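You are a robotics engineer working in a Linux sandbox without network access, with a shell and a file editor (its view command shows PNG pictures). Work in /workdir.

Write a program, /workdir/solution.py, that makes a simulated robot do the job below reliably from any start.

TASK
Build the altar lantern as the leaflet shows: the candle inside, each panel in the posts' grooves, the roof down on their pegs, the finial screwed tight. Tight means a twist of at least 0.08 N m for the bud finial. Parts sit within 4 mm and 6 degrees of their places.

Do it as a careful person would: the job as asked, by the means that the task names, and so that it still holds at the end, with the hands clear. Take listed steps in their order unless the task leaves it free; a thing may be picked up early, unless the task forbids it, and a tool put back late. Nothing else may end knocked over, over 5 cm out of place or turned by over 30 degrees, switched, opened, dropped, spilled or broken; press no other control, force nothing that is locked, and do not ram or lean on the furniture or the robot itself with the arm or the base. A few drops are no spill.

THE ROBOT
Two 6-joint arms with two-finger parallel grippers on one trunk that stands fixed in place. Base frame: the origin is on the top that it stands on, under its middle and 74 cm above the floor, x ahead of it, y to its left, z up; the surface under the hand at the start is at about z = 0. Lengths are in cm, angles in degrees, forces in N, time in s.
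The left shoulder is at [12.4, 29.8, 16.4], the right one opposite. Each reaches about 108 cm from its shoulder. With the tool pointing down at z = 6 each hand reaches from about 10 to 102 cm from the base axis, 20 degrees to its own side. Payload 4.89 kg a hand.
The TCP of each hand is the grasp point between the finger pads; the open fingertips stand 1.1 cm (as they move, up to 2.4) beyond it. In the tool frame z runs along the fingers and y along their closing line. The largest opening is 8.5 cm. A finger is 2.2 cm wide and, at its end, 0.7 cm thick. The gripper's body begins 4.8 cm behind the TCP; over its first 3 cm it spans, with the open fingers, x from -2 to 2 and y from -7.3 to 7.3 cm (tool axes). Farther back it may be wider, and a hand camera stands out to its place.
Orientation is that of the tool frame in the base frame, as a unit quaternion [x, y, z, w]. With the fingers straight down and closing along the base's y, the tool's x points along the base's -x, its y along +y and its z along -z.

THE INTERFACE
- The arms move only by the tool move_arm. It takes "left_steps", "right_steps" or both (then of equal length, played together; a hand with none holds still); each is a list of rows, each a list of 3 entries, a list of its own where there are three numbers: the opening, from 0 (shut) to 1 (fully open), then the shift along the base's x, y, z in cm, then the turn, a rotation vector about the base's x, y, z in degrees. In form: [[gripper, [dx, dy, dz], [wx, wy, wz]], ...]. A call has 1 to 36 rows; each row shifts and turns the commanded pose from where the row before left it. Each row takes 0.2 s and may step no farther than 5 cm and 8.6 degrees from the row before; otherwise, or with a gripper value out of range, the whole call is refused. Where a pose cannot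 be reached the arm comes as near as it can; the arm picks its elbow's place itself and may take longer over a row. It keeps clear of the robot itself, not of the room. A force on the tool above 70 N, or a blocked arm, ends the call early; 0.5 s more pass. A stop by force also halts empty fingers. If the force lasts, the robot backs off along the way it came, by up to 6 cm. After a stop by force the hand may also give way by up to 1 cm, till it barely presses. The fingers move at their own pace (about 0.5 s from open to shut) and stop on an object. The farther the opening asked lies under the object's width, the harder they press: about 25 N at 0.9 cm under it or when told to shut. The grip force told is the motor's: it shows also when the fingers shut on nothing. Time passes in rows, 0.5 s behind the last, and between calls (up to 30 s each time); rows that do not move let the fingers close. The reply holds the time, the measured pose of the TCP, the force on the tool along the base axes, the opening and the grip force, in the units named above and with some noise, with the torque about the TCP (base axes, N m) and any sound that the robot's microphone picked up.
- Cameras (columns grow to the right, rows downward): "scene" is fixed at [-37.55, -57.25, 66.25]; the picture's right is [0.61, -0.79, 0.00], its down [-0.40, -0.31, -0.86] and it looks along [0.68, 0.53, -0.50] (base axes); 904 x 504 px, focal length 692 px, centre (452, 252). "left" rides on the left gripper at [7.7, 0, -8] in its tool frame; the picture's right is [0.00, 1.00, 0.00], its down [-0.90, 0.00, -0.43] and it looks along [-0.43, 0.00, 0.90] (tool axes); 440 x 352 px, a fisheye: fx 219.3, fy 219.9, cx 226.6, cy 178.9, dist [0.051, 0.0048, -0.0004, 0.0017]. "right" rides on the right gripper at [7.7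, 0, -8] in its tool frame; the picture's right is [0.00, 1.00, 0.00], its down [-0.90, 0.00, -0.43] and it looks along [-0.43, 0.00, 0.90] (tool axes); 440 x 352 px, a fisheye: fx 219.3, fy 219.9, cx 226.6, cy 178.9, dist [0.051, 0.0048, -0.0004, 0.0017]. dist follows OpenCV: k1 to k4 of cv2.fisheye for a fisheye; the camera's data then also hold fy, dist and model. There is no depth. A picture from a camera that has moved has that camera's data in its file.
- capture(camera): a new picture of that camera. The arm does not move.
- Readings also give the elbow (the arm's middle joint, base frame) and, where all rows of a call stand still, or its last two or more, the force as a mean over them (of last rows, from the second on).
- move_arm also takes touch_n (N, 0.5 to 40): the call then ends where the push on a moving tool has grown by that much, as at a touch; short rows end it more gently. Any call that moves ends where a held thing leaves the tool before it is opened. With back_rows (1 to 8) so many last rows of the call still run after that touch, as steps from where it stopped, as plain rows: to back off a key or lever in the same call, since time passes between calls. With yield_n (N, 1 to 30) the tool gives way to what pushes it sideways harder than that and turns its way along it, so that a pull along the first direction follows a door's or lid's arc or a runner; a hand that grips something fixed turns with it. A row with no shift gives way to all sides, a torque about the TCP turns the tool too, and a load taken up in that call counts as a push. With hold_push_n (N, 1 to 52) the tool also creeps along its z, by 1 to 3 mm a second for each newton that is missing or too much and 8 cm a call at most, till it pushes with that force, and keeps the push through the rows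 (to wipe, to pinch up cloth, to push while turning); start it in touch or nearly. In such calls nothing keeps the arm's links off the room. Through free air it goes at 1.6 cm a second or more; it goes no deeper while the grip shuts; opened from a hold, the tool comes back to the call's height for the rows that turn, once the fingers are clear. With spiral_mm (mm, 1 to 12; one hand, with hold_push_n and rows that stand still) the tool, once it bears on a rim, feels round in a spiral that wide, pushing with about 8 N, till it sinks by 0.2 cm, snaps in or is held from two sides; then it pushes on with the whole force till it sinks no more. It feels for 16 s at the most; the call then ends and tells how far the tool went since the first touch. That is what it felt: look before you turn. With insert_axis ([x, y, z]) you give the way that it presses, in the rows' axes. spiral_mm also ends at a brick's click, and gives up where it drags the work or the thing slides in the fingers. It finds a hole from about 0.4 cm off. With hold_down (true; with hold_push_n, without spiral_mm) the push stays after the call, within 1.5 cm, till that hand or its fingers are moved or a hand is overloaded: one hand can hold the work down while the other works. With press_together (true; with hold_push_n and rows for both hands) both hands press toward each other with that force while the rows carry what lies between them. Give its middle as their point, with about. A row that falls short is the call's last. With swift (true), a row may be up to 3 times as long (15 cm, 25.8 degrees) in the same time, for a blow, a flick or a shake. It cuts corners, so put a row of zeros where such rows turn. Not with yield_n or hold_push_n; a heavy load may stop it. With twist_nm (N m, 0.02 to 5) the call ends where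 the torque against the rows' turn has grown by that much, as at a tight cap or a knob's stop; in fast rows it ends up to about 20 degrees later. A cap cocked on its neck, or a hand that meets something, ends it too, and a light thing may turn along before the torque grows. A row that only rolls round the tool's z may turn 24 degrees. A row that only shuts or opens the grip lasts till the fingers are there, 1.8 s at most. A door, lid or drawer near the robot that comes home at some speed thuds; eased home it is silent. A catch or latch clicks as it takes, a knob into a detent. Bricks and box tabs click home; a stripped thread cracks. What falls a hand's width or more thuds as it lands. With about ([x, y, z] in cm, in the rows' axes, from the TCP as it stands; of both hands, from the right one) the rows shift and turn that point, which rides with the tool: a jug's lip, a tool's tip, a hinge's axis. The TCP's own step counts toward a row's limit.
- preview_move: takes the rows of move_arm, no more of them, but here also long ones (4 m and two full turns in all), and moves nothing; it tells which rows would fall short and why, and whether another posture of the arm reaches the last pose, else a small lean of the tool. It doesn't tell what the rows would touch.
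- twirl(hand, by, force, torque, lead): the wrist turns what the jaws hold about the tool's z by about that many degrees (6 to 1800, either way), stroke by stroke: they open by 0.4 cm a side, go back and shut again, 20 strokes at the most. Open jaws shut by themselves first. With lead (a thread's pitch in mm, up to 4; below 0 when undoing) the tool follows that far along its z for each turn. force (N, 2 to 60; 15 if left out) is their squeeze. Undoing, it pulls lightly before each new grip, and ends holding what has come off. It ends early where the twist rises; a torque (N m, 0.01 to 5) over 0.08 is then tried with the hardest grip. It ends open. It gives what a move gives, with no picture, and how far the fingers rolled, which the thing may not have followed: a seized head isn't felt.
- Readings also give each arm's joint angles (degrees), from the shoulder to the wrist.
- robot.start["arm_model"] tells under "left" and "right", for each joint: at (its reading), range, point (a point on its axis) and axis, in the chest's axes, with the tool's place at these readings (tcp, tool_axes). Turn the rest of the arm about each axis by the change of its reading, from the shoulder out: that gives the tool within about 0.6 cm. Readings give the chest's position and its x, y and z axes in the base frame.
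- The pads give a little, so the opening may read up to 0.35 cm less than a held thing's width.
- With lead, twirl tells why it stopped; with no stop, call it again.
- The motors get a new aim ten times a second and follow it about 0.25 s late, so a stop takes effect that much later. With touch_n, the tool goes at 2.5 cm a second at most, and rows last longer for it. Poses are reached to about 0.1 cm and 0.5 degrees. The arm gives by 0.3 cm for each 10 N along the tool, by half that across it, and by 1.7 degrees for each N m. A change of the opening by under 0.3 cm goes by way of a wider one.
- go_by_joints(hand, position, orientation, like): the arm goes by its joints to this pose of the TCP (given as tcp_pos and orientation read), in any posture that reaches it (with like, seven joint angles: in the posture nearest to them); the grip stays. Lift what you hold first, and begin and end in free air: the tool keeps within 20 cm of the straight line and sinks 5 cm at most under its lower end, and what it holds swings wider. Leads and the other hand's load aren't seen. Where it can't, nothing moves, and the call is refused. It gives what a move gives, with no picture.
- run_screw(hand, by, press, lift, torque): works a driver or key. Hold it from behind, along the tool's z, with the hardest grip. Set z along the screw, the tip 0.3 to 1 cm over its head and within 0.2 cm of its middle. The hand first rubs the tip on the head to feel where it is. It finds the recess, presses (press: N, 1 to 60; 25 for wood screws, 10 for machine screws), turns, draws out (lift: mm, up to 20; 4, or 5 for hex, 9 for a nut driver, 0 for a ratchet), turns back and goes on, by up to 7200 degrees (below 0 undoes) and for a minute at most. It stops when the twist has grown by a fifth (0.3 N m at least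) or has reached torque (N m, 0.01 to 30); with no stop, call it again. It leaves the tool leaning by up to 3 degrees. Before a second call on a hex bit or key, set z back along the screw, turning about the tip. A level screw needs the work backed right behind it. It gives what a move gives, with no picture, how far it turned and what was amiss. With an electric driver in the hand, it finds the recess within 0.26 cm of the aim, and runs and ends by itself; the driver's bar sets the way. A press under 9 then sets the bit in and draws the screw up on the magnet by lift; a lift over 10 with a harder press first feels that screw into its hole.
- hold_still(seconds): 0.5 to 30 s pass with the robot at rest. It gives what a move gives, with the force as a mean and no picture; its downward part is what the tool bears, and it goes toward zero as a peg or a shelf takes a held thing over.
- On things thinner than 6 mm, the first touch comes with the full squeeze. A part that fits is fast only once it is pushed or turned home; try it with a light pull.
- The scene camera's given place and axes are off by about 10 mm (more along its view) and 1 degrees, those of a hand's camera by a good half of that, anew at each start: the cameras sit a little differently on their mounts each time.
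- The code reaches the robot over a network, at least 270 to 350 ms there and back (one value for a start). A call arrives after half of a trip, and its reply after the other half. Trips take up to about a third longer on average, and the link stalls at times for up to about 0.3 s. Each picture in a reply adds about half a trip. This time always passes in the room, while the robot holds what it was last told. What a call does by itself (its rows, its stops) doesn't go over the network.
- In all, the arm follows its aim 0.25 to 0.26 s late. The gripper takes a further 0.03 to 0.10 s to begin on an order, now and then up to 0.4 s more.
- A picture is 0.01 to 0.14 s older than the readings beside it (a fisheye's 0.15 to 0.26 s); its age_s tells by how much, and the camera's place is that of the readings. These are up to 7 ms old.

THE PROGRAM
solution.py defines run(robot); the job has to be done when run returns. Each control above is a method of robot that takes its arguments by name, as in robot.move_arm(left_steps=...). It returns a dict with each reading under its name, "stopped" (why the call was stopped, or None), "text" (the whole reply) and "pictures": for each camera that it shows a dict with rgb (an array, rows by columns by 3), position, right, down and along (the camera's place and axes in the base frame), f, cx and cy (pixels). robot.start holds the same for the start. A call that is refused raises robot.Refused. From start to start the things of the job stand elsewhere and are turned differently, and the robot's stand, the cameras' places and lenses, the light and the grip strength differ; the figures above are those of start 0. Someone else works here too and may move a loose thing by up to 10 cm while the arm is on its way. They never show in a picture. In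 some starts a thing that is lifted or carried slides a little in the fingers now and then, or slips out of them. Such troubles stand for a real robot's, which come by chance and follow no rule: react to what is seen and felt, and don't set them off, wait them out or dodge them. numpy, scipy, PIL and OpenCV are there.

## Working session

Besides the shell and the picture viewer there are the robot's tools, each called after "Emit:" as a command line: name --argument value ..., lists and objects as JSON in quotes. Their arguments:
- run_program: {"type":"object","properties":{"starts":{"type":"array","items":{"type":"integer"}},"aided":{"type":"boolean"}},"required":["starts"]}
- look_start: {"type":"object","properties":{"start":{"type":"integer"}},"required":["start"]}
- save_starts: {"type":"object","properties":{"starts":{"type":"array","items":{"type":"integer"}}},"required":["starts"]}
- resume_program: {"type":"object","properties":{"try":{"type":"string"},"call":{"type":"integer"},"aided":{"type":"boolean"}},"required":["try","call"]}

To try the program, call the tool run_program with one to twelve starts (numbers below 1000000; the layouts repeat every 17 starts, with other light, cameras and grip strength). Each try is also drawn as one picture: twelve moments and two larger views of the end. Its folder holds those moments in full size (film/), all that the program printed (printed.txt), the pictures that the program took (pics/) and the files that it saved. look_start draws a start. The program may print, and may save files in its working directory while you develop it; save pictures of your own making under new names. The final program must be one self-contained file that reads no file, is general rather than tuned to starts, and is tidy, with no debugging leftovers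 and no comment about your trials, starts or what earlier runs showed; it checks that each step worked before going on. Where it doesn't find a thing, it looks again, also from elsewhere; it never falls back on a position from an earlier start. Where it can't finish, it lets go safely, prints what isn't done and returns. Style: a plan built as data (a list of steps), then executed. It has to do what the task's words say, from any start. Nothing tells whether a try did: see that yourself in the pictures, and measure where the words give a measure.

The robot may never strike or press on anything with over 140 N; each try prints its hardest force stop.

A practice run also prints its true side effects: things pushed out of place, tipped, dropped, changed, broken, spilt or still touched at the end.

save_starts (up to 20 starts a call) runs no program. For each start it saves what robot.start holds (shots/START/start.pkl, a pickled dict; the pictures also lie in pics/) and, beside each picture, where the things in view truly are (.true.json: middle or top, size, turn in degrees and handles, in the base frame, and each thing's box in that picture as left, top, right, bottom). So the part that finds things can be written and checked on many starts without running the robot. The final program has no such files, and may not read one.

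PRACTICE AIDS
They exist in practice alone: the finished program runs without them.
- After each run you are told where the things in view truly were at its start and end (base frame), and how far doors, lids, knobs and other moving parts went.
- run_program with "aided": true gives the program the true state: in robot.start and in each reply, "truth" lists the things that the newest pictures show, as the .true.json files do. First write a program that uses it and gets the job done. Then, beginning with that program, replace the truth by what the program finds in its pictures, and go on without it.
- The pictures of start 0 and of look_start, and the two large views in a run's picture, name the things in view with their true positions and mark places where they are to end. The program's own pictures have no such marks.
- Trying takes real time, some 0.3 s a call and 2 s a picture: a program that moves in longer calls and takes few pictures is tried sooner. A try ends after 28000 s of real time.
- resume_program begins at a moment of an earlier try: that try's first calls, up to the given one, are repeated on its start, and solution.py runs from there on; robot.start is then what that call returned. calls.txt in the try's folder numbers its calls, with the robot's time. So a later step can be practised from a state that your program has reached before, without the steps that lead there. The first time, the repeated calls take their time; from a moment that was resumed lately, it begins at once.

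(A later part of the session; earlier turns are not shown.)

Emit:
run_program --starts '[1000,1001,1002,1003,1004,1005,1006,1007,1008,1009,1010,1011]'

```text
start 1000: the program ran to its end; ended at 1132 s after 546 calls; force stops 0; side effects: none; picture: runs/043_start1000/film.png
truly, at the start (base frame, cm): lantern base middle [23.6, -9.9, 2.0], turned 11.0 degrees; battery candle middle [37.0, -44.7, 3.1], turned -30.0 degrees; lantern post middle [22.5, 24.1, 7.0], turned -21.0 degrees; pierced panel middle [39.0, 23.8, 5.4], turned -1.0 degrees; lantern post middle [26.8, 22.4, 7.0], turned -21.0 degrees; pierced panel middle [39.0, 20.8, 5.4], turned -1.0 degrees; lantern post middle [20.8, 19.9, 7.0], turned -21.0 degrees; pierced panel middle [38.9, 17.8, 5.4], turned -1.0 degrees; lantern post middle [25.1, 18.2, 7.0], turned -21.0 degrees; pierced panel middle [38.9, 14.8, 5.4], turned -1.0 degrees; lantern post middle [19.2, 15.7, 7.0], turned -21.0 degrees; pierced panel middle [38.9, 11.8, 5.4], turned -1.0 degrees; lantern post middle [23.5, 14.0, 7.0], turned -21.0 degrees; pierced panel middle [38.8, 8.8, 5.4], turned -1.0 degrees; lantern roof middle [31.5, -30.5, 3.2], turned -90.0 degrees; bud finial middle [11.5, -25.6, 2.1], turned 42.0 degrees
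truly, at the end (base frame, cm): lantern base middle [23.6, -9.9, 2.0], turned 8.0 degrees; lantern post middle [19.5, -4.7, 7.8], turned 128.0 degrees; lantern post middle [26.1, -3.8, 7.8], turned 68.0 degrees; pierced panel middle [19.1, -13.4, 8.2], turned -52.0 degrees; lantern post middle [21.1, -16.0, 7.8], turned -112.0 degrees; pierced panel middle [18.3, -7.7, 8.2], turned 68.0 degrees; lantern post middle [17.1, -10.9, 7.8], turned -172.0 degrees; lantern roof middle [23.6, -9.9, 16.5], turned -52.0 degrees; bud finial middle [23.6, -9.9, 20.6], turned 50.0 degrees; lantern leaflet middle [54.6, -7.2, 13.3], turned -90.0 degrees

start 1001: the program ran to its end; ended at 1286 s after 613 calls; force stops 0; side effects: none; picture: runs/043_start1001/film.png
truly, at the start (base frame, cm): lantern base middle [8.1, -17.8, 2.0], turned 120.0 degrees; battery candle middle [33.0, -10.7, 3.1], turned 168.0 degrees; lantern post middle [10.7, 12.9, 7.0], turned 27.0 degrees; pierced panel middle [34.1, 15.2, 5.4], turned -8.0 degrees; lantern post middle [14.8, 15.0, 7.0], turned 27.0 degrees; pierced panel middle [33.6, 12.2, 5.4], turned -8.0 degrees; lantern post middle [12.8, 8.9, 7.0], turned 27.0 degrees; pierced panel middle [33.2, 9.2, 5.4], turned -8.0 degrees; lantern post middle [16.9, 11.0, 7.0], turned 27.0 degrees; pierced panel middle [32.7, 6.3, 5.4], turned -8.0 degrees; lantern post middle [14.8, 4.9, 7.0], turned 27.0 degrees; pierced panel middle [32.3, 3.3, 5.4], turned -8.0 degrees; lantern post middle [18.9, 7.0, 7.0], turned 27.0 degrees; pierced panel middle [31.9, 0.3, 5.4], turned -8.0 degrees; lantern roof middle [30.7, -27.6, 3.2], turned -5.0 degrees; bud finial middle [20.9, -42.6, 2.1], turned 76.0 degrees
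truly, at the end (base frame, cm): lantern base middle [8.2, -17.8, 2.0], turned 120.0 degrees; lantern post middle [4.9, -12.0, 7.8], turned 120.0 degrees; lantern post middle [11.5, -12.0, 7.8], turned 59.0 degrees; pierced panel middle [3.2, -20.6, 8.2], turned -60.0 degrees; lantern post middle [4.8, -23.5, 7.8], turned -120.0 degrees; pierced panel middle [3.2, -14.9, 8.2], turned 60.0 degrees; lantern post middle [14.8, -17.8, 7.8], turned -1.0 degrees; pierced panel middle [8.2, -12.0, 8.2], turned 0.0 degrees; lantern post middle [1.5, -17.7, 7.8], turned 180.0 degrees; pierced panel middle [13.1, -15.0, 8.2], turned -61.0 degrees; lantern roof middle [8.1, -17.8, 16.5], turned 0.0 degrees; bud finial middle [8.1, -17.8, 20.6], turned 75.0 degrees

start 1002: the program ran to its end; ended at 1230 s after 569 calls; force stops 0; side effects: none; picture: runs/043_start1002/film.png
truly, at the start (base frame, cm): lantern base middle [35.1, 8.2, 2.0], turned 102.0 degrees; battery candle middle [20.9, -24.6, 3.1], turned 76.0 degrees; lantern post middle [12.7, 23.8, 7.0], turned 1.0 degrees; pierced panel middle [41.2, 44.8, 5.4], turned -3.0 degrees; lantern post middle [17.2, 23.9, 7.0], turned 2.0 degrees; pierced panel middle [41.0, 41.8, 5.4], turned -3.0 degrees; lantern post middle [12.7, 19.3, 7.0], turned 1.0 degrees; pierced panel middle [40.9, 38.8, 5.4], turned -3.0 degrees; lantern post middle [17.3, 19.4, 7.0], turned 1.0 degrees; pierced panel middle [40.7, 35.8, 5.4], turned -3.0 degrees; lantern post middle [12.8, 14.8, 7.0], turned 1.0 degrees; pierced panel middle [40.6, 32.8, 5.4], turned -3.0 degrees; lantern post middle [17.4, 14.9, 7.0], turned 1.0 degrees; pierced panel middle [40.5, 29.8, 5.4], turned -3.0 degrees; lantern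 roof middle [37.5, -16.1, 3.2], turned -120.0 degrees; bud finial middle [8.4, -4.7, 2.1], turned -91.0 degrees
truly, at the end (base frame, cm): lantern base middle [35.1, 8.2, 2.0], turned 102.0 degrees; lantern post middle [36.5, 1.7, 7.8], turned -78.0 degrees; pierced panel middle [33.3, 2.8, 8.2], turned -18.0 degrees; pierced panel middle [29.5, 7.0, 8.2], turned -78.0 degrees; lantern post middle [30.2, 3.8, 7.8], turned -138.0 degrees; lantern post middle [28.8, 10.3, 7.8], turned 162.0 degrees; lantern roof middle [35.1, 8.2, 16.5], turned -78.0 degrees; bud finial middle [35.1, 8.2, 20.6], turned -49.0 degrees; lantern leaflet middle [62.1, 7.3, 13.3], turned -91.0 degrees; post block middle [15.0, 19.5, 1.2], turned -89.0 degrees

start 1003: the program ran to its end; ended at 1198 s after 595 calls; force stops 0; side effects: none; picture: runs/043_start1003/film.png
truly, at the start (base frame, cm): lantern base middle [14.9, -9.1, 2.0], turned -95.0 degrees; battery candle middle [10.8, 10.6, 3.1], turned -156.0 degrees; lantern post middle [17.9, 18.2, 7.0], turned 0.0 degrees; pierced panel middle [32.4, 29.3, 5.4], turned 2.0 degrees; lantern post middle [22.5, 18.2, 7.0], turned 0.0 degrees; pierced panel middle [32.5, 26.3, 5.4], turned 2.0 degrees; lantern post middle [17.9, 13.7, 7.0], turned 0.0 degrees; pierced panel middle [32.7, 23.3, 5.4], turned 2.0 degrees; lantern post middle [22.5, 13.7, 7.0], turned 0.0 degrees; pierced panel middle [32.8, 20.3, 5.4], turned 2.0 degrees; lantern post middle [17.9, 9.2, 7.0], turned 0.0 degrees; pierced panel middle [32.9, 17.3, 5.4], turned 2.0 degrees; lantern post middle [22.5, 9.2, 7.0], turned 0.0 degrees; pierced panel middle [33.0, 14.3, 5.4], turned 2.0 degrees; lantern roof middle [27.1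, -31.6, 3.2], turned -78.0 degrees; bud finial middle [32.6, -4.1, 2.1], turned 143.0 degrees
truly, at the end (base frame, cm): lantern base middle [14.9, -9.1, 2.0], turned -95.0 degrees; battery candle middle [14.9, -9.1, 6.3], turned 170.0 degrees; lantern post middle [15.4, -2.5, 7.8], turned 85.0 degrees; lantern post middle [14.3, -15.7, 7.8], turned -95.0 degrees; lantern post middle [20.9, -6.3, 7.8], turned 25.0 degrees; pierced panel middle [9.2, -8.6, 8.2], turned 85.0 degrees; lantern post middle [8.9, -11.9, 7.8], turned -155.0 degrees; pierced panel middle [12.4, -3.9, 8.2], turned 26.0 degrees; lantern post middle [20.3, -12.9, 7.8], turned -35.0 degrees; pierced panel middle [18.1, -4.4, 8.2], turned -34.0 degrees; lantern post middle [9.5, -5.3, 7.8], turned 145.0 degrees; pierced panel middle [20.6, -9.6, 8.2], turned -95.0 degrees; lantern roof middle [14.9, -9.1, 16.5], turned 25.0 degrees; bud finial middle [14.9, -9.1, 20.6], turned 139.0 degrees; post block middle [20.2, 13.7, 1.2], turned -90.0 degrees

start 1004: the program ran to its end; ended at 1985 s after 986 calls; force stops 0; side effects: none; picture: runs/043_start1004/film.png
truly, at the start (base frame, cm): lantern base middle [30.3, -14.9, 2.0], turned -180.0 degrees; battery candle middle [12.6, -24.7, 3.1], turned -28.0 degrees; lantern post middle [7.7, 16.8, 7.0], turned 13.0 degrees; pierced panel middle [31.7, 25.5, 5.4], turned -12.0 degrees; lantern post middle [12.2, 17.9, 7.0], turned 13.0 degrees; pierced panel middle [31.1, 22.5, 5.4], turned -12.0 degrees; lantern post middle [8.8, 12.4, 7.0], turned 13.0 degrees; pierced panel middle [30.4, 19.6, 5.4], turned -12.0 degrees; lantern post middle [13.2, 13.5, 7.0], turned 13.0 degrees; pierced panel middle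 [29.8, 16.7, 5.4], turned -12.0 degrees; lantern post middle [9.8, 8.1, 7.0], turned 13.0 degrees; pierced panel middle [29.2, 13.7, 5.4], turned -12.0 degrees; lantern post middle [14.3, 9.1, 7.0], turned 13.0 degrees; pierced panel middle [28.6, 10.8, 5.4], turned -12.0 degrees; lantern roof middle [31.0, -34.6, 3.2], turned 90.0 degrees; bud finial middle [26.9, 1.0, 2.1], turned -39.0 degrees
truly, at the end (base frame, cm): lantern base middle [30.4, -14.9, 2.0], turned -180.0 degrees; lantern post middle [27.1, -9.1, 7.8], turned 120.0 degrees; pierced panel middle [35.3, -17.7, 8.2], turned -121.0 degrees; pierced panel middle [30.3, -20.6, 8.2], turned 0.0 degrees; lantern post middle [33.7, -9.1, 7.8], turned 60.0 degrees; pierced panel middle [25.4, -17.7, 8.2], turned -60.0 degrees; lantern post middle [23.8, -14.9, 7.8], turned 180.0 degrees; pierced panel middle [25.4, -12.0, 8.2], turned 59.0 degrees; pierced panel middle [30.4, -9.1, 8.2], turned 0.0 degrees; lantern post middle [33.7, -20.6, 7.8], turned -60.0 degrees; pierced panel middle [35.3, -12.0, 8.2], turned -60.0 degrees; lantern roof middle [30.4, -14.9, 16.5], turned 120.0 degrees; bud finial middle [30.4, -14.9, 20.6], turned -36.0 degrees; lantern leaflet middle [54.0, 1.3, 13.3], turned -84.0 degrees
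post 4: it slipped out of the fingers
post 4: no arm can take the post to its place
post 5: the fingers met something by the post
post 6: the post does not go into its place

start 1005: the simulator could not run this start; take another

start 1006: the program ran to its end; ended at 1127 s after 550 calls; force stops 0; side effects: none; picture: runs/043_start1006/film.png
truly, at the start (base frame, cm): lantern base middle [37.2, 2.0, 2.0], turned -92.0 degrees; battery candle middle [21.3, 5.9, 3.1], turned -15.0 degrees; lantern post middle [13.9, 24.2, 7.0], turned 16.0 degrees; pierced panel middle [29.6, 29.4, 5.4], turned 23.0 degrees; lantern post middle [18.4, 25.5, 7.0], turned 16.0 degrees; pierced panel middle [30.8, 26.6, 5.4], turned 23.0 degrees; lantern post middle [15.2, 19.9, 7.0], turned 16.0 degrees; pierced panel middle [32.0, 23.8, 5.4], turned 23.0 degrees; lantern post middle [19.6, 21.2, 7.0], turned 16.0 degrees; pierced panel middle [33.2, 21.1, 5.4], turned 23.0 degrees; lantern post middle [16.5, 15.5, 7.0], turned 16.0 degrees; pierced panel middle [34.4, 18.3, 5.4], turned 23.0 degrees; lantern post middle [20.9, 16.8, 7.0], turned 16.0 degrees; pierced panel middle [35.6, 15.6, 5.4], turned 23.0 degrees; lantern roof middle [34.9, -30.3, 3.2], turned -154.0 degrees; bud finial middle [20.4, -10.7, 2.1], turned 87.0 degrees
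truly, at the end (base frame, cm): lantern base middle [37.3, 2.0, 2.0], turned -92.0 degrees; battery candle middle [37.3, 2.0, 6.3], turned -47.0 degrees; pierced panel middle [40.0, -3.0, 8.2], turned 28.0 degrees; lantern post middle [37.1, -4.6, 7.8], turned -92.0 degrees; pierced panel middle [34.2, -2.9, 8.2], turned -32.0 degrees; lantern post middle [43.1, 5.2, 7.8], turned 28.0 degrees; pierced panel middle [31.5, 2.2, 8.2], turned 89.0 degrees; lantern post middle [31.5, -1.1, 7.8], turned -151.0 degrees; pierced panel middle [34.6, 7.1, 8.2], turned 28.0 degrees; lantern post middle [42.9, -1.4, 7.8], turned -31.0 degrees; pierced panel middle [40.2, 6.9, 8.2], turned -31.0 degrees; lantern post middle [31.6, 5.5, 7.8], turned 148.0 degrees; pierced panel middle [43.0, 1.9, 8.2], turned 89.0 degrees; lantern roof middle [37.2, 2.0, 16.5], turned -92.0 degrees; bud finial middle [37.2, 2.0, 20.6], turned 86.0 degrees; lantern leaflet middle [60.8, 11.1, 13.3], turned -89.0 degrees

start 1007: the program ran to its end; ended at 1169 s after 558 calls; force stops 0; side effects: none; picture: runs/043_start1007/film.png
truly, at the start (base frame, cm): lantern base middle [38.0, -1.2, 2.0], turned 1.0 degrees; battery candle middle [24.5, -11.0, 3.1], turned -25.0 degrees; lantern post middle [20.3, 20.7, 7.0], turned 14.0 degrees; pierced panel middle [39.2, 34.8, 5.4], turned 0.0 degrees; lantern post middle [24.8, 21.8, 7.0], turned 14.0 degrees; pierced panel middle [39.2, 31.8, 5.4], turned 0.0 degrees; lantern post middle [21.4, 16.3, 7.0], turned 14.0 degrees; pierced panel middle [39.2, 28.8, 5.4], turned 0.0 degrees; lantern post middle [25.9, 17.4, 7.0], turned 14.0 degrees; pierced panel middle [39.1, 25.8, 5.4], turned 0.0 degrees; lantern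 post middle [22.5, 12.0, 7.0], turned 14.0 degrees; pierced panel middle [39.1, 22.8, 5.4], turned 0.0 degrees; lantern post middle [27.0, 13.1, 7.0], turned 14.0 degrees; pierced panel middle [39.1, 19.8, 5.4], turned 0.0 degrees; lantern roof middle [39.6, -23.7, 3.2], turned -86.0 degrees; bud finial middle [22.9, -26.6, 2.1], turned -91.0 degrees
truly, at the end (base frame, cm): lantern base middle [38.0, -1.2, 2.0], turned 0.0 degrees; lantern post middle [34.6, 4.5, 7.8], turned 120.0 degrees; lantern post middle [41.3, -6.9, 7.8], turned -60.0 degrees; pierced panel middle [38.1, -6.9, 8.2], turned 1.0 degrees; lantern post middle [41.2, 4.6, 7.8], turned 61.0 degrees; pierced panel middle [33.1, -4.1, 8.2], turned -60.0 degrees; lantern post middle [34.7, -6.9, 7.8], turned -120.0 degrees; pierced panel middle [33.0, 1.7, 8.2], turned -120.0 degrees; lantern post middle [44.6, -1.1, 7.8], turned 1.0 degrees; pierced panel middle [38.0, 4.6, 8.2], turned 0.0 degrees; lantern post middle [31.4, -1.2, 7.8], turned -180.0 degrees; pierced panel middle [42.9, 1.7, 8.2], turned -60.0 degrees; lantern roof middle [38.0, -1.2, 16.5], turned -60.0 degrees; bud finial middle [38.0, -1.2, 20.6], turned -60.0 degrees; lantern leaflet middle [58.8, 13.1, 13.3], turned -92.0 degrees; post block middle [23.6, 16.9, 1.2], turned -76.0 degrees

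start 1008: the program ran to its end; ended at 1121 s after 538 calls; force stops 0; side effects: none; picture: runs/043_start1008/film.png
truly, at the start (base frame, cm): lantern base middle [23.0, 8.7, 2.0], turned -179.0 degrees; battery candle middle [5.6, -22.2, 3.1], turned -159.0 degrees; lantern post middle [23.5, 35.0, 7.0], turned 0.0 degrees; pierced panel middle [38.4, 29.2, 5.4], turned 0.0 degrees; lantern post middle [28.1, 35.0, 7.0], turned 0.0 degrees; pierced panel middle [38.4, 26.2, 5.4], turned 0.0 degrees; lantern post middle [23.5, 30.5, 7.0], turned 0.0 degrees; pierced panel middle [38.4, 23.2, 5.4], turned 0.0 degrees; lantern post middle [28.1, 30.5, 7.0], turned 0.0 degrees; pierced panel middle [38.4, 20.2, 5.4], turned 0.0 degrees; lantern post middle [23.5, 26.0, 7.0], turned 0.0 degrees; pierced panel middle [38.4, 17.2, 5.4], turned 0.0 degrees; lantern post middle [28.1, 26.0, 7.0], turned 0.0 degrees; pierced panel middle [38.4, 14.2, 5.4], turned 0.0 degrees; lantern roof middle [30.2, -16.0, 3.2], turned -36.0 degrees; bud finial middle [29.1, -32.7, 2.1], turned 146.0 degrees
truly, at the end (base frame, cm): lantern base middle [23.0, 8.7, 2.0], turned -179.0 degrees; battery candle middle [23.0, 8.7, 6.3], turned -129.0 degrees; lantern post middle [19.6, 14.4, 7.8], turned 120.0 degrees; pierced panel middle [28.0, 5.9, 8.2], turned 60.0 degrees; lantern post middle [26.4, 3.0, 7.8], turned -60.0 degrees; pierced panel middle [23.0, 3.0, 8.2], turned 0.0 degrees; lantern post middle [26.3, 14.5, 7.8], turned 61.0 degrees; pierced panel middle [18.0, 5.8, 8.2], turned 120.0 degrees; lantern post middle [19.8, 2.9, 7.8], turned -119.0 degrees; pierced panel middle [18.0, 11.5, 8.2], turned 60.0 degrees; lantern post middle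 [29.6, 8.8, 7.8], turned 0.0 degrees; pierced panel middle [23.0, 14.4, 8.2], turned 0.0 degrees; lantern post middle [16.4, 8.6, 7.8], turned -180.0 degrees; pierced panel middle [28.0, 11.6, 8.2], turned -60.0 degrees; lantern roof middle [23.0, 8.7, 16.5], turned 1.0 degrees; bud finial middle [23.0, 8.7, 20.6], turned -152.0 degrees

start 1009: the program ran to its end; ended at 1239 s after 614 calls; force stops 0; side effects: none; picture: runs/043_start1009/film.png
truly, at the start (base frame, cm): lantern base middle [19.9, -6.9, 2.0], turned -177.0 degrees; battery candle middle [19.7, -36.9, 3.1], turned 171.0 degrees; lantern post middle [18.7, 23.8, 7.0], turned -6.0 degrees; pierced panel middle [33.4, 26.7, 5.4], turned -7.0 degrees; lantern post middle [23.3, 23.3, 7.0], turned -6.0 degrees; pierced panel middle [33.0, 23.8, 5.4], turned -7.0 degrees; lantern post middle [18.2, 19.3, 7.0], turned -6.0 degrees; pierced panel middle [32.7, 20.8, 5.4], turned -7.0 degrees; lantern post middle [22.8, 18.8, 7.0], turned -6.0 degrees; pierced panel middle [32.3, 17.8, 5.4], turned -7.0 degrees; lantern post middle [17.7, 14.8, 7.0], turned -6.0 degrees; pierced panel middle [32.0, 14.8, 5.4], turned -7.0 degrees; lantern post middle [22.3, 14.3, 7.0], turned -6.0 degrees; pierced panel middle [31.6, 11.8, 5.4], turned -7.0 degrees; lantern roof middle [32.5, -29.1, 3.2], turned -85.0 degrees; bud finial middle [4.8, -20.0, 2.1], turned -156.0 degrees
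truly, at the end (base frame, cm): lantern base middle [19.9, -6.9, 2.0], turned 180.0 degrees; lantern post middle [16.6, -1.1, 7.8], turned 120.0 degrees; lantern post middle [23.2, -12.6, 7.8], turned -60.0 degrees; pierced panel middle [19.9, -12.6, 8.2], turned 0.0 degrees; pierced panel middle [15.0, -9.8, 8.2], turned -60.0 degrees; lantern post middle [16.6, -12.6, 7.8], turned -120.0 degrees; pierced panel middle [14.9, -4.0, 8.2], turned 60.0 degrees; lantern post middle [13.3, -6.9, 7.8], turned 180.0 degrees; lantern roof middle [19.9, -6.8, 16.5], turned -60.0 degrees; bud finial middle [19.9, -6.8, 20.6], turned -127.0 degrees

start 1010: the program ran to its end; ended at 1200 s after 582 calls; force stops 0; side effects: none; picture: runs/043_start1010/film.png
truly, at the start (base frame, cm): lantern base middle [28.0, -2.4, 2.0], turned -90.0 degrees; battery candle middle [14.7, -5.3, 3.1], turned -162.0 degrees; lantern post middle [18.4, 20.1, 7.0], turned 12.0 degrees; pierced panel middle [35.4, 25.1, 5.4], turned -6.0 degrees; lantern post middle [22.9, 21.0, 7.0], turned 12.0 degrees; pierced panel middle [35.1, 22.1, 5.4], turned -6.0 degrees; lantern post middle [19.3, 15.7, 7.0], turned 12.0 degrees; pierced panel middle [34.8, 19.1, 5.4], turned -6.0 degrees; lantern post middle [23.8, 16.6, 7.0], turned 12.0 degrees; pierced panel middle [34.5, 16.1, 5.4], turned -6.0 degrees; lantern post middle [20.2, 11.2, 7.0], turned 12.0 degrees; pierced panel middle [34.2, 13.1, 5.4], turned -6.0 degrees; lantern post middle [24.7, 12.2, 7.0], turned 12.0 degrees; pierced panel middle [33.9, 10.2, 5.4], turned -6.0 degrees; lantern roof middle [31.9, -31.6, 3.2], turned -73.0 degrees; bud finial middle [16.1, -20.5, 2.1], turned -35.0 degrees
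truly, at the end (base frame, cm): lantern base middle [28.0, -2.5, 2.0], turned -91.0 degrees; lantern post middle [27.9, -9.1, 7.8], turned -91.0 degrees; pierced panel middle [25.1, -7.4, 8.2], turned -31.0 degrees; pierced panel middle [22.3, -2.4, 8.2], turned -91.0 degrees; lantern post middle [22.3, -5.8, 7.8], turned -151.0 degrees; lantern post middle [22.3, 0.8, 7.8], turned 150.0 degrees; lantern roof middle [28.0, -2.5, 16.5], turned -91.0 degrees; bud finial middle [28.0, -2.5, 20.6], turned -4.0 degrees; lantern leaflet middle [56.5, -11.6, 13.3], turned -90.0 degrees; post block middle [21.5, 16.0, 1.2], turned -79.0 degrees; panel block middle [34.7, 17.8, 1.1], turned -95.0 degrees

start 1011: the program ran to its end; ended at 1173 s after 543 calls; force stops 0; side effects: none; picture: runs/043_start1011/film.png
truly, at the start (base frame, cm): lantern base middle [29.1, 1.2, 2.0], turned -166.0 degrees; battery candle middle [29.2, -39.0, 3.1], turned -85.0 degrees; lantern post middle [26.3, 28.1, 7.0], turned -36.0 degrees; pierced panel middle [39.9, 29.9, 5.4], turned 21.0 degrees; lantern post middle [30.0, 25.4, 7.0], turned -36.0 degrees; pierced panel middle [41.0, 27.1, 5.4], turned 21.0 degrees; lantern post middle [23.7, 24.5, 7.0], turned -36.0 degrees; pierced panel middle [42.0, 24.3, 5.4], turned 21.0 degrees; lantern post middle [27.4, 21.8, 7.0], turned -36.0 degrees; pierced panel middle [43.1, 21.5, 5.4], turned 21.0 degrees; lantern post middle [21.0, 20.8, 7.0], turned -36.0 degrees; pierced panel middle [44.2, 18.7, 5.4], turned 21.0 degrees; lantern post middle [24.8, 18.1, 7.0], turned -36.0 degrees; pierced panel middle [45.3, 15.9, 5.4], turned 21.0 degrees; lantern roof middle [32.0, -21.2, 3.2], turned -104.0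 degrees; lantern leaflet middle [57.9, -11.9, 13.3], turned -91.0 degrees
truly, at the end (base frame, cm): lantern base middle [29.1, 1.2, 2.0], turned -166.0 degrees; lantern post middle [24.5, 5.9, 7.8], turned 134.0 degrees; lantern post middle [33.7, -3.6, 7.8], turned -47.0 degrees; pierced panel middle [30.5, -4.4, 8.2], turned 14.0 degrees; pierced panel middle [25.0, -2.9, 8.2], turned -46.0 degrees; lantern post middle [27.3, -5.2, 7.8], turned -106.0 degrees; pierced panel middle [23.6, 2.7, 8.2], turned -106.0 degrees; lantern post middle [22.7, -0.4, 7.8], turned -166.0 degrees; lantern roof middle [29.1, 1.1, 16.5], turned -106.0 degrees; bud finial middle [29.1, 1.1, 20.6], turned 25.0 degrees; lantern leaflet middle [57.9, -11.9, 13.3], turned -91.0 degrees; post block middle [25.6, 23.2, 1.2], turned -126.0 degrees
```

```bash
cd /workdir; md5sum solution.py final_043.py; ls runs | grep ^043; ls runs/043_start1004 runs/043_start1004/film; cat runs/043_start1004/printed.txt; tail -8 runs/043_start1004/calls.txt | cut -c1-250; for r in runs/043_start*; do echo $r $(grep -c twirl $r/calls.txt 2>/dev/null); done
```

```text
ba0431215752d264cfbf4fa883057b93  solution.py
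ba0431215752d264cfbf4fa883057b93  final_043.py
043_start1000
043_start1001
043_start1002
043_start1003
043_start1004
043_start1006
043_start1007
043_start1008
043_start1009
043_start1010
043_start1011
runs/043_start1004:
calls.txt
film
film.png
pics
printed.txt
solution.py

runs/043_start1004/film:
00_0s.png
01_64s.png
02_102s.png
03_198s.png
04_304s.png
05_429s.png
06_689s.png
07_902s.png
08_1112s.png
09_1401s.png
10_1638s.png
11_1985s.png
post 4: it slipped out of the fingers
post 4: no arm can take the post to its place
post 5: the fingers met something by the post
post 6: the post does not go into its place
979 1914.9 s twirl
980 1942.3 s twirl
981 1943.5 s move_arm
982 1944.7 s move_arm
983 1979.3 s twirl
984 1980.6 s move_arm
985 1982.8 s move_arm
986 1984.9 s move_arm
runs/043_start1000 6
runs/043_start1001 6
runs/043_start1002 6
runs/043_start1003 6
runs/043_start1004 6
runs/043_start1006 6
runs/043_start1007 6
runs/043_start1008 6
runs/043_start1009 6
runs/043_start1010 6
runs/043_start1011 6
```

View /workdir/runs/043_start1004/film.png

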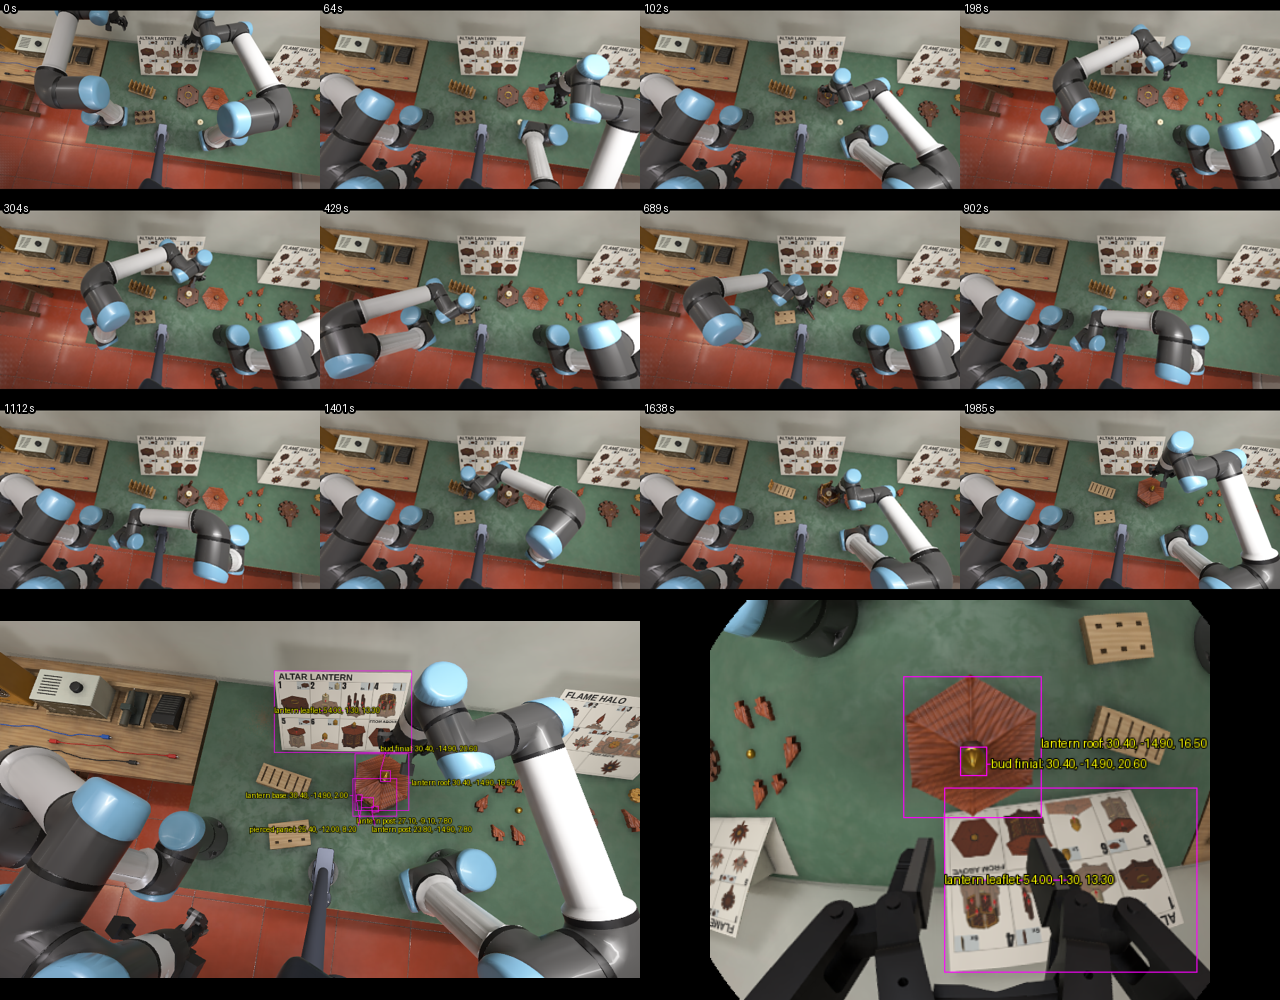

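```bash
cd /workdir; cat > chk.py <<'E'
import cv2,glob,sys,json,numpy as np
tiles=[];ends=[]
for r in sorted(glob.glob(f'runs/{sys.argv[1]}_start*')):
    fs=sorted(glob.glob(r+'/pics/*.png')); k=-10-(int(sys.argv[2].split(r[-4:]+':')[1][0]) if len(sys.argv)>2 and r[-4:]+':' in sys.argv[2] else 0)
    im=cv2.resize(cv2.imread(fs[k]),(400,320)); cv2.putText(im,r[-4:]+' '+fs[k].split('/')[-1],(8,20),0,0.55,(0,255,255),2); tiles.append(im)
    e=cv2.imread(sorted(glob.glob(r+'/film/*.png'))[-1]); e=cv2.resize(e,(533,297)); cv2.putText(e,r[-4:],(8,22),0,0.7,(0,255,255),2); ends.append(e)
for name,T,n in (('a',tiles,4),('b',ends,3)):
    T=T+[T[0]*0]*(-len(T)%n); cv2.imwrite(f'view/{name}.png',np.vstack([np.hstack(T[i:i+n]) for i in range(0,len(T),n)]))
E
python3 chk.py 043; echo ok
```

```text
ok
```

View /workdir/view/a.png

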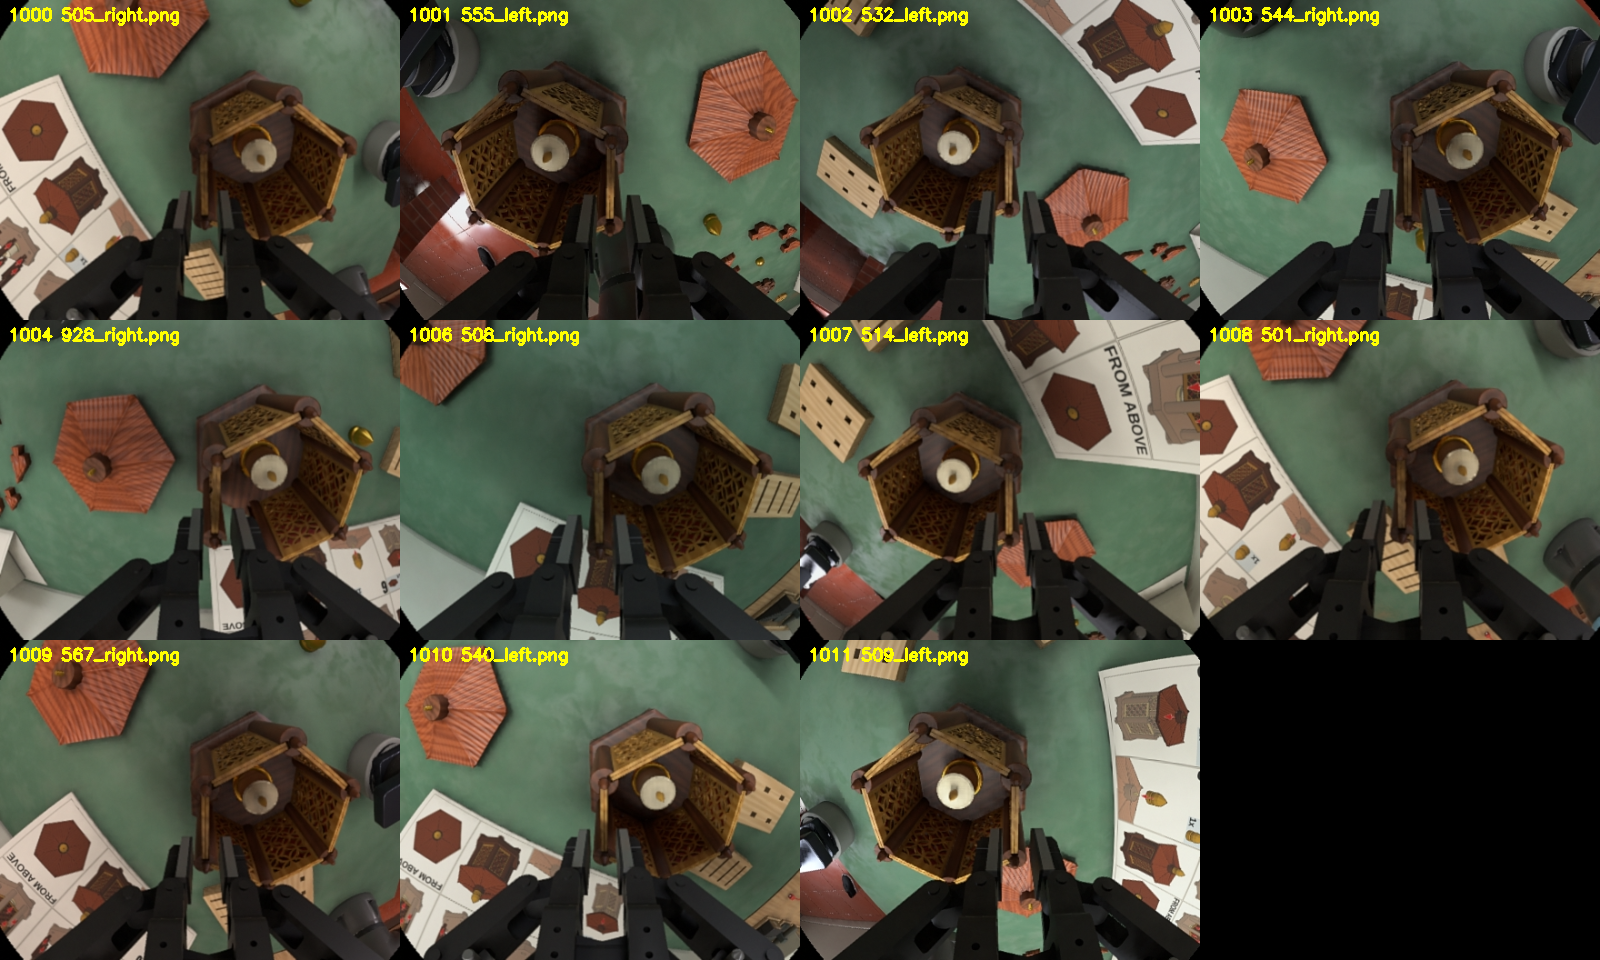

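View /workdir/view/b.png

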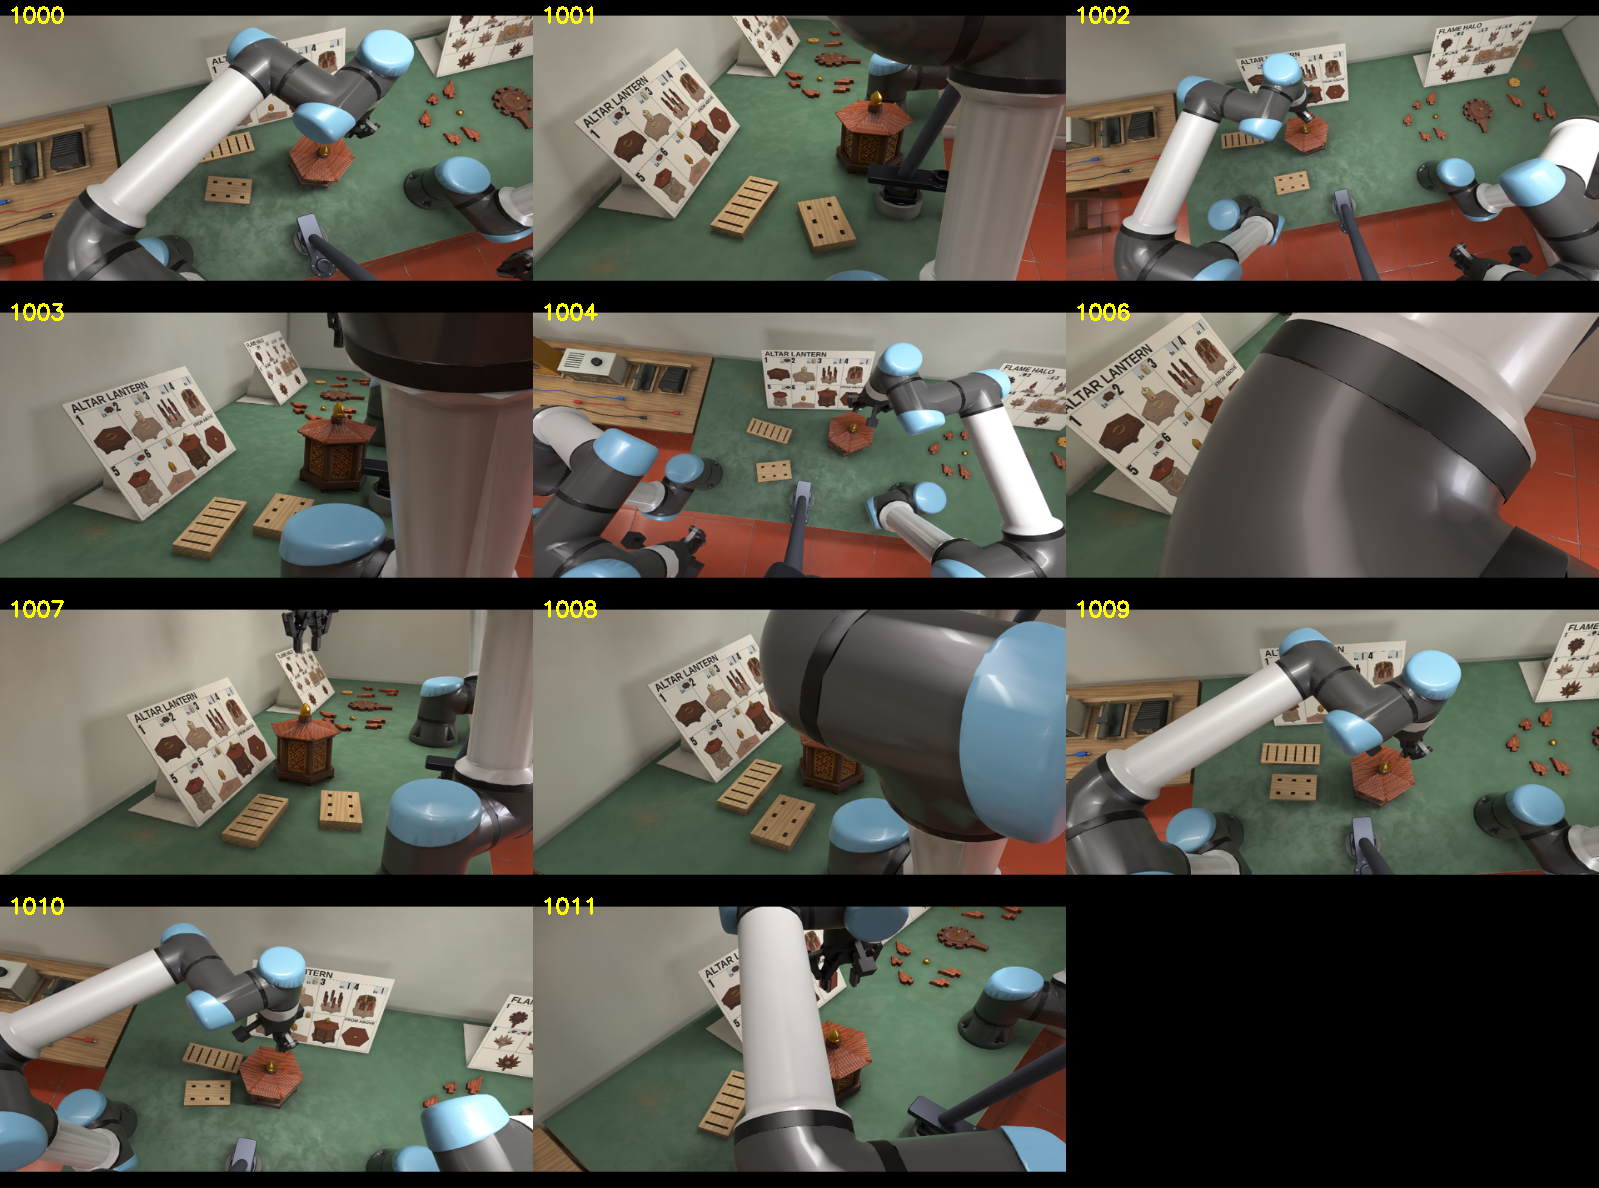

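```bash
cd /workdir; ls runs/043_start1004/pics/*.png | tail -16 | xargs -n1 basename | tr '\n' ' '; python3 - <<'E'
import cv2,glob,numpy as np
fs=sorted(glob.glob('/workdir/runs/043_start1004/pics/*.png'))[-14:-5]
T=[]
for f in fs:
    im=cv2.resize(cv2.imread(f),(528,422),interpolation=cv2.INTER_CUBIC); im=(255*(im/255.)**0.7).astype(np.uint8); cv2.putText(im,f.split('/')[-1],(8,20),0,0.6,(0,255,255),2); T.append(im)
cv2.imwrite('/workdir/view/a.png',np.vstack([np.hstack(T[i:i+3]) for i in (0,3,6)]))
E
```

```text
884_right.png 886_right.png 897_right.png 900_right.png 916_right.png 918_right.png 928_right.png 931_right.png 943_right.png 945_right.png 954_right.png 957_right.png 972_right.png 974_right.png 984_right.png 987_right.png 
```

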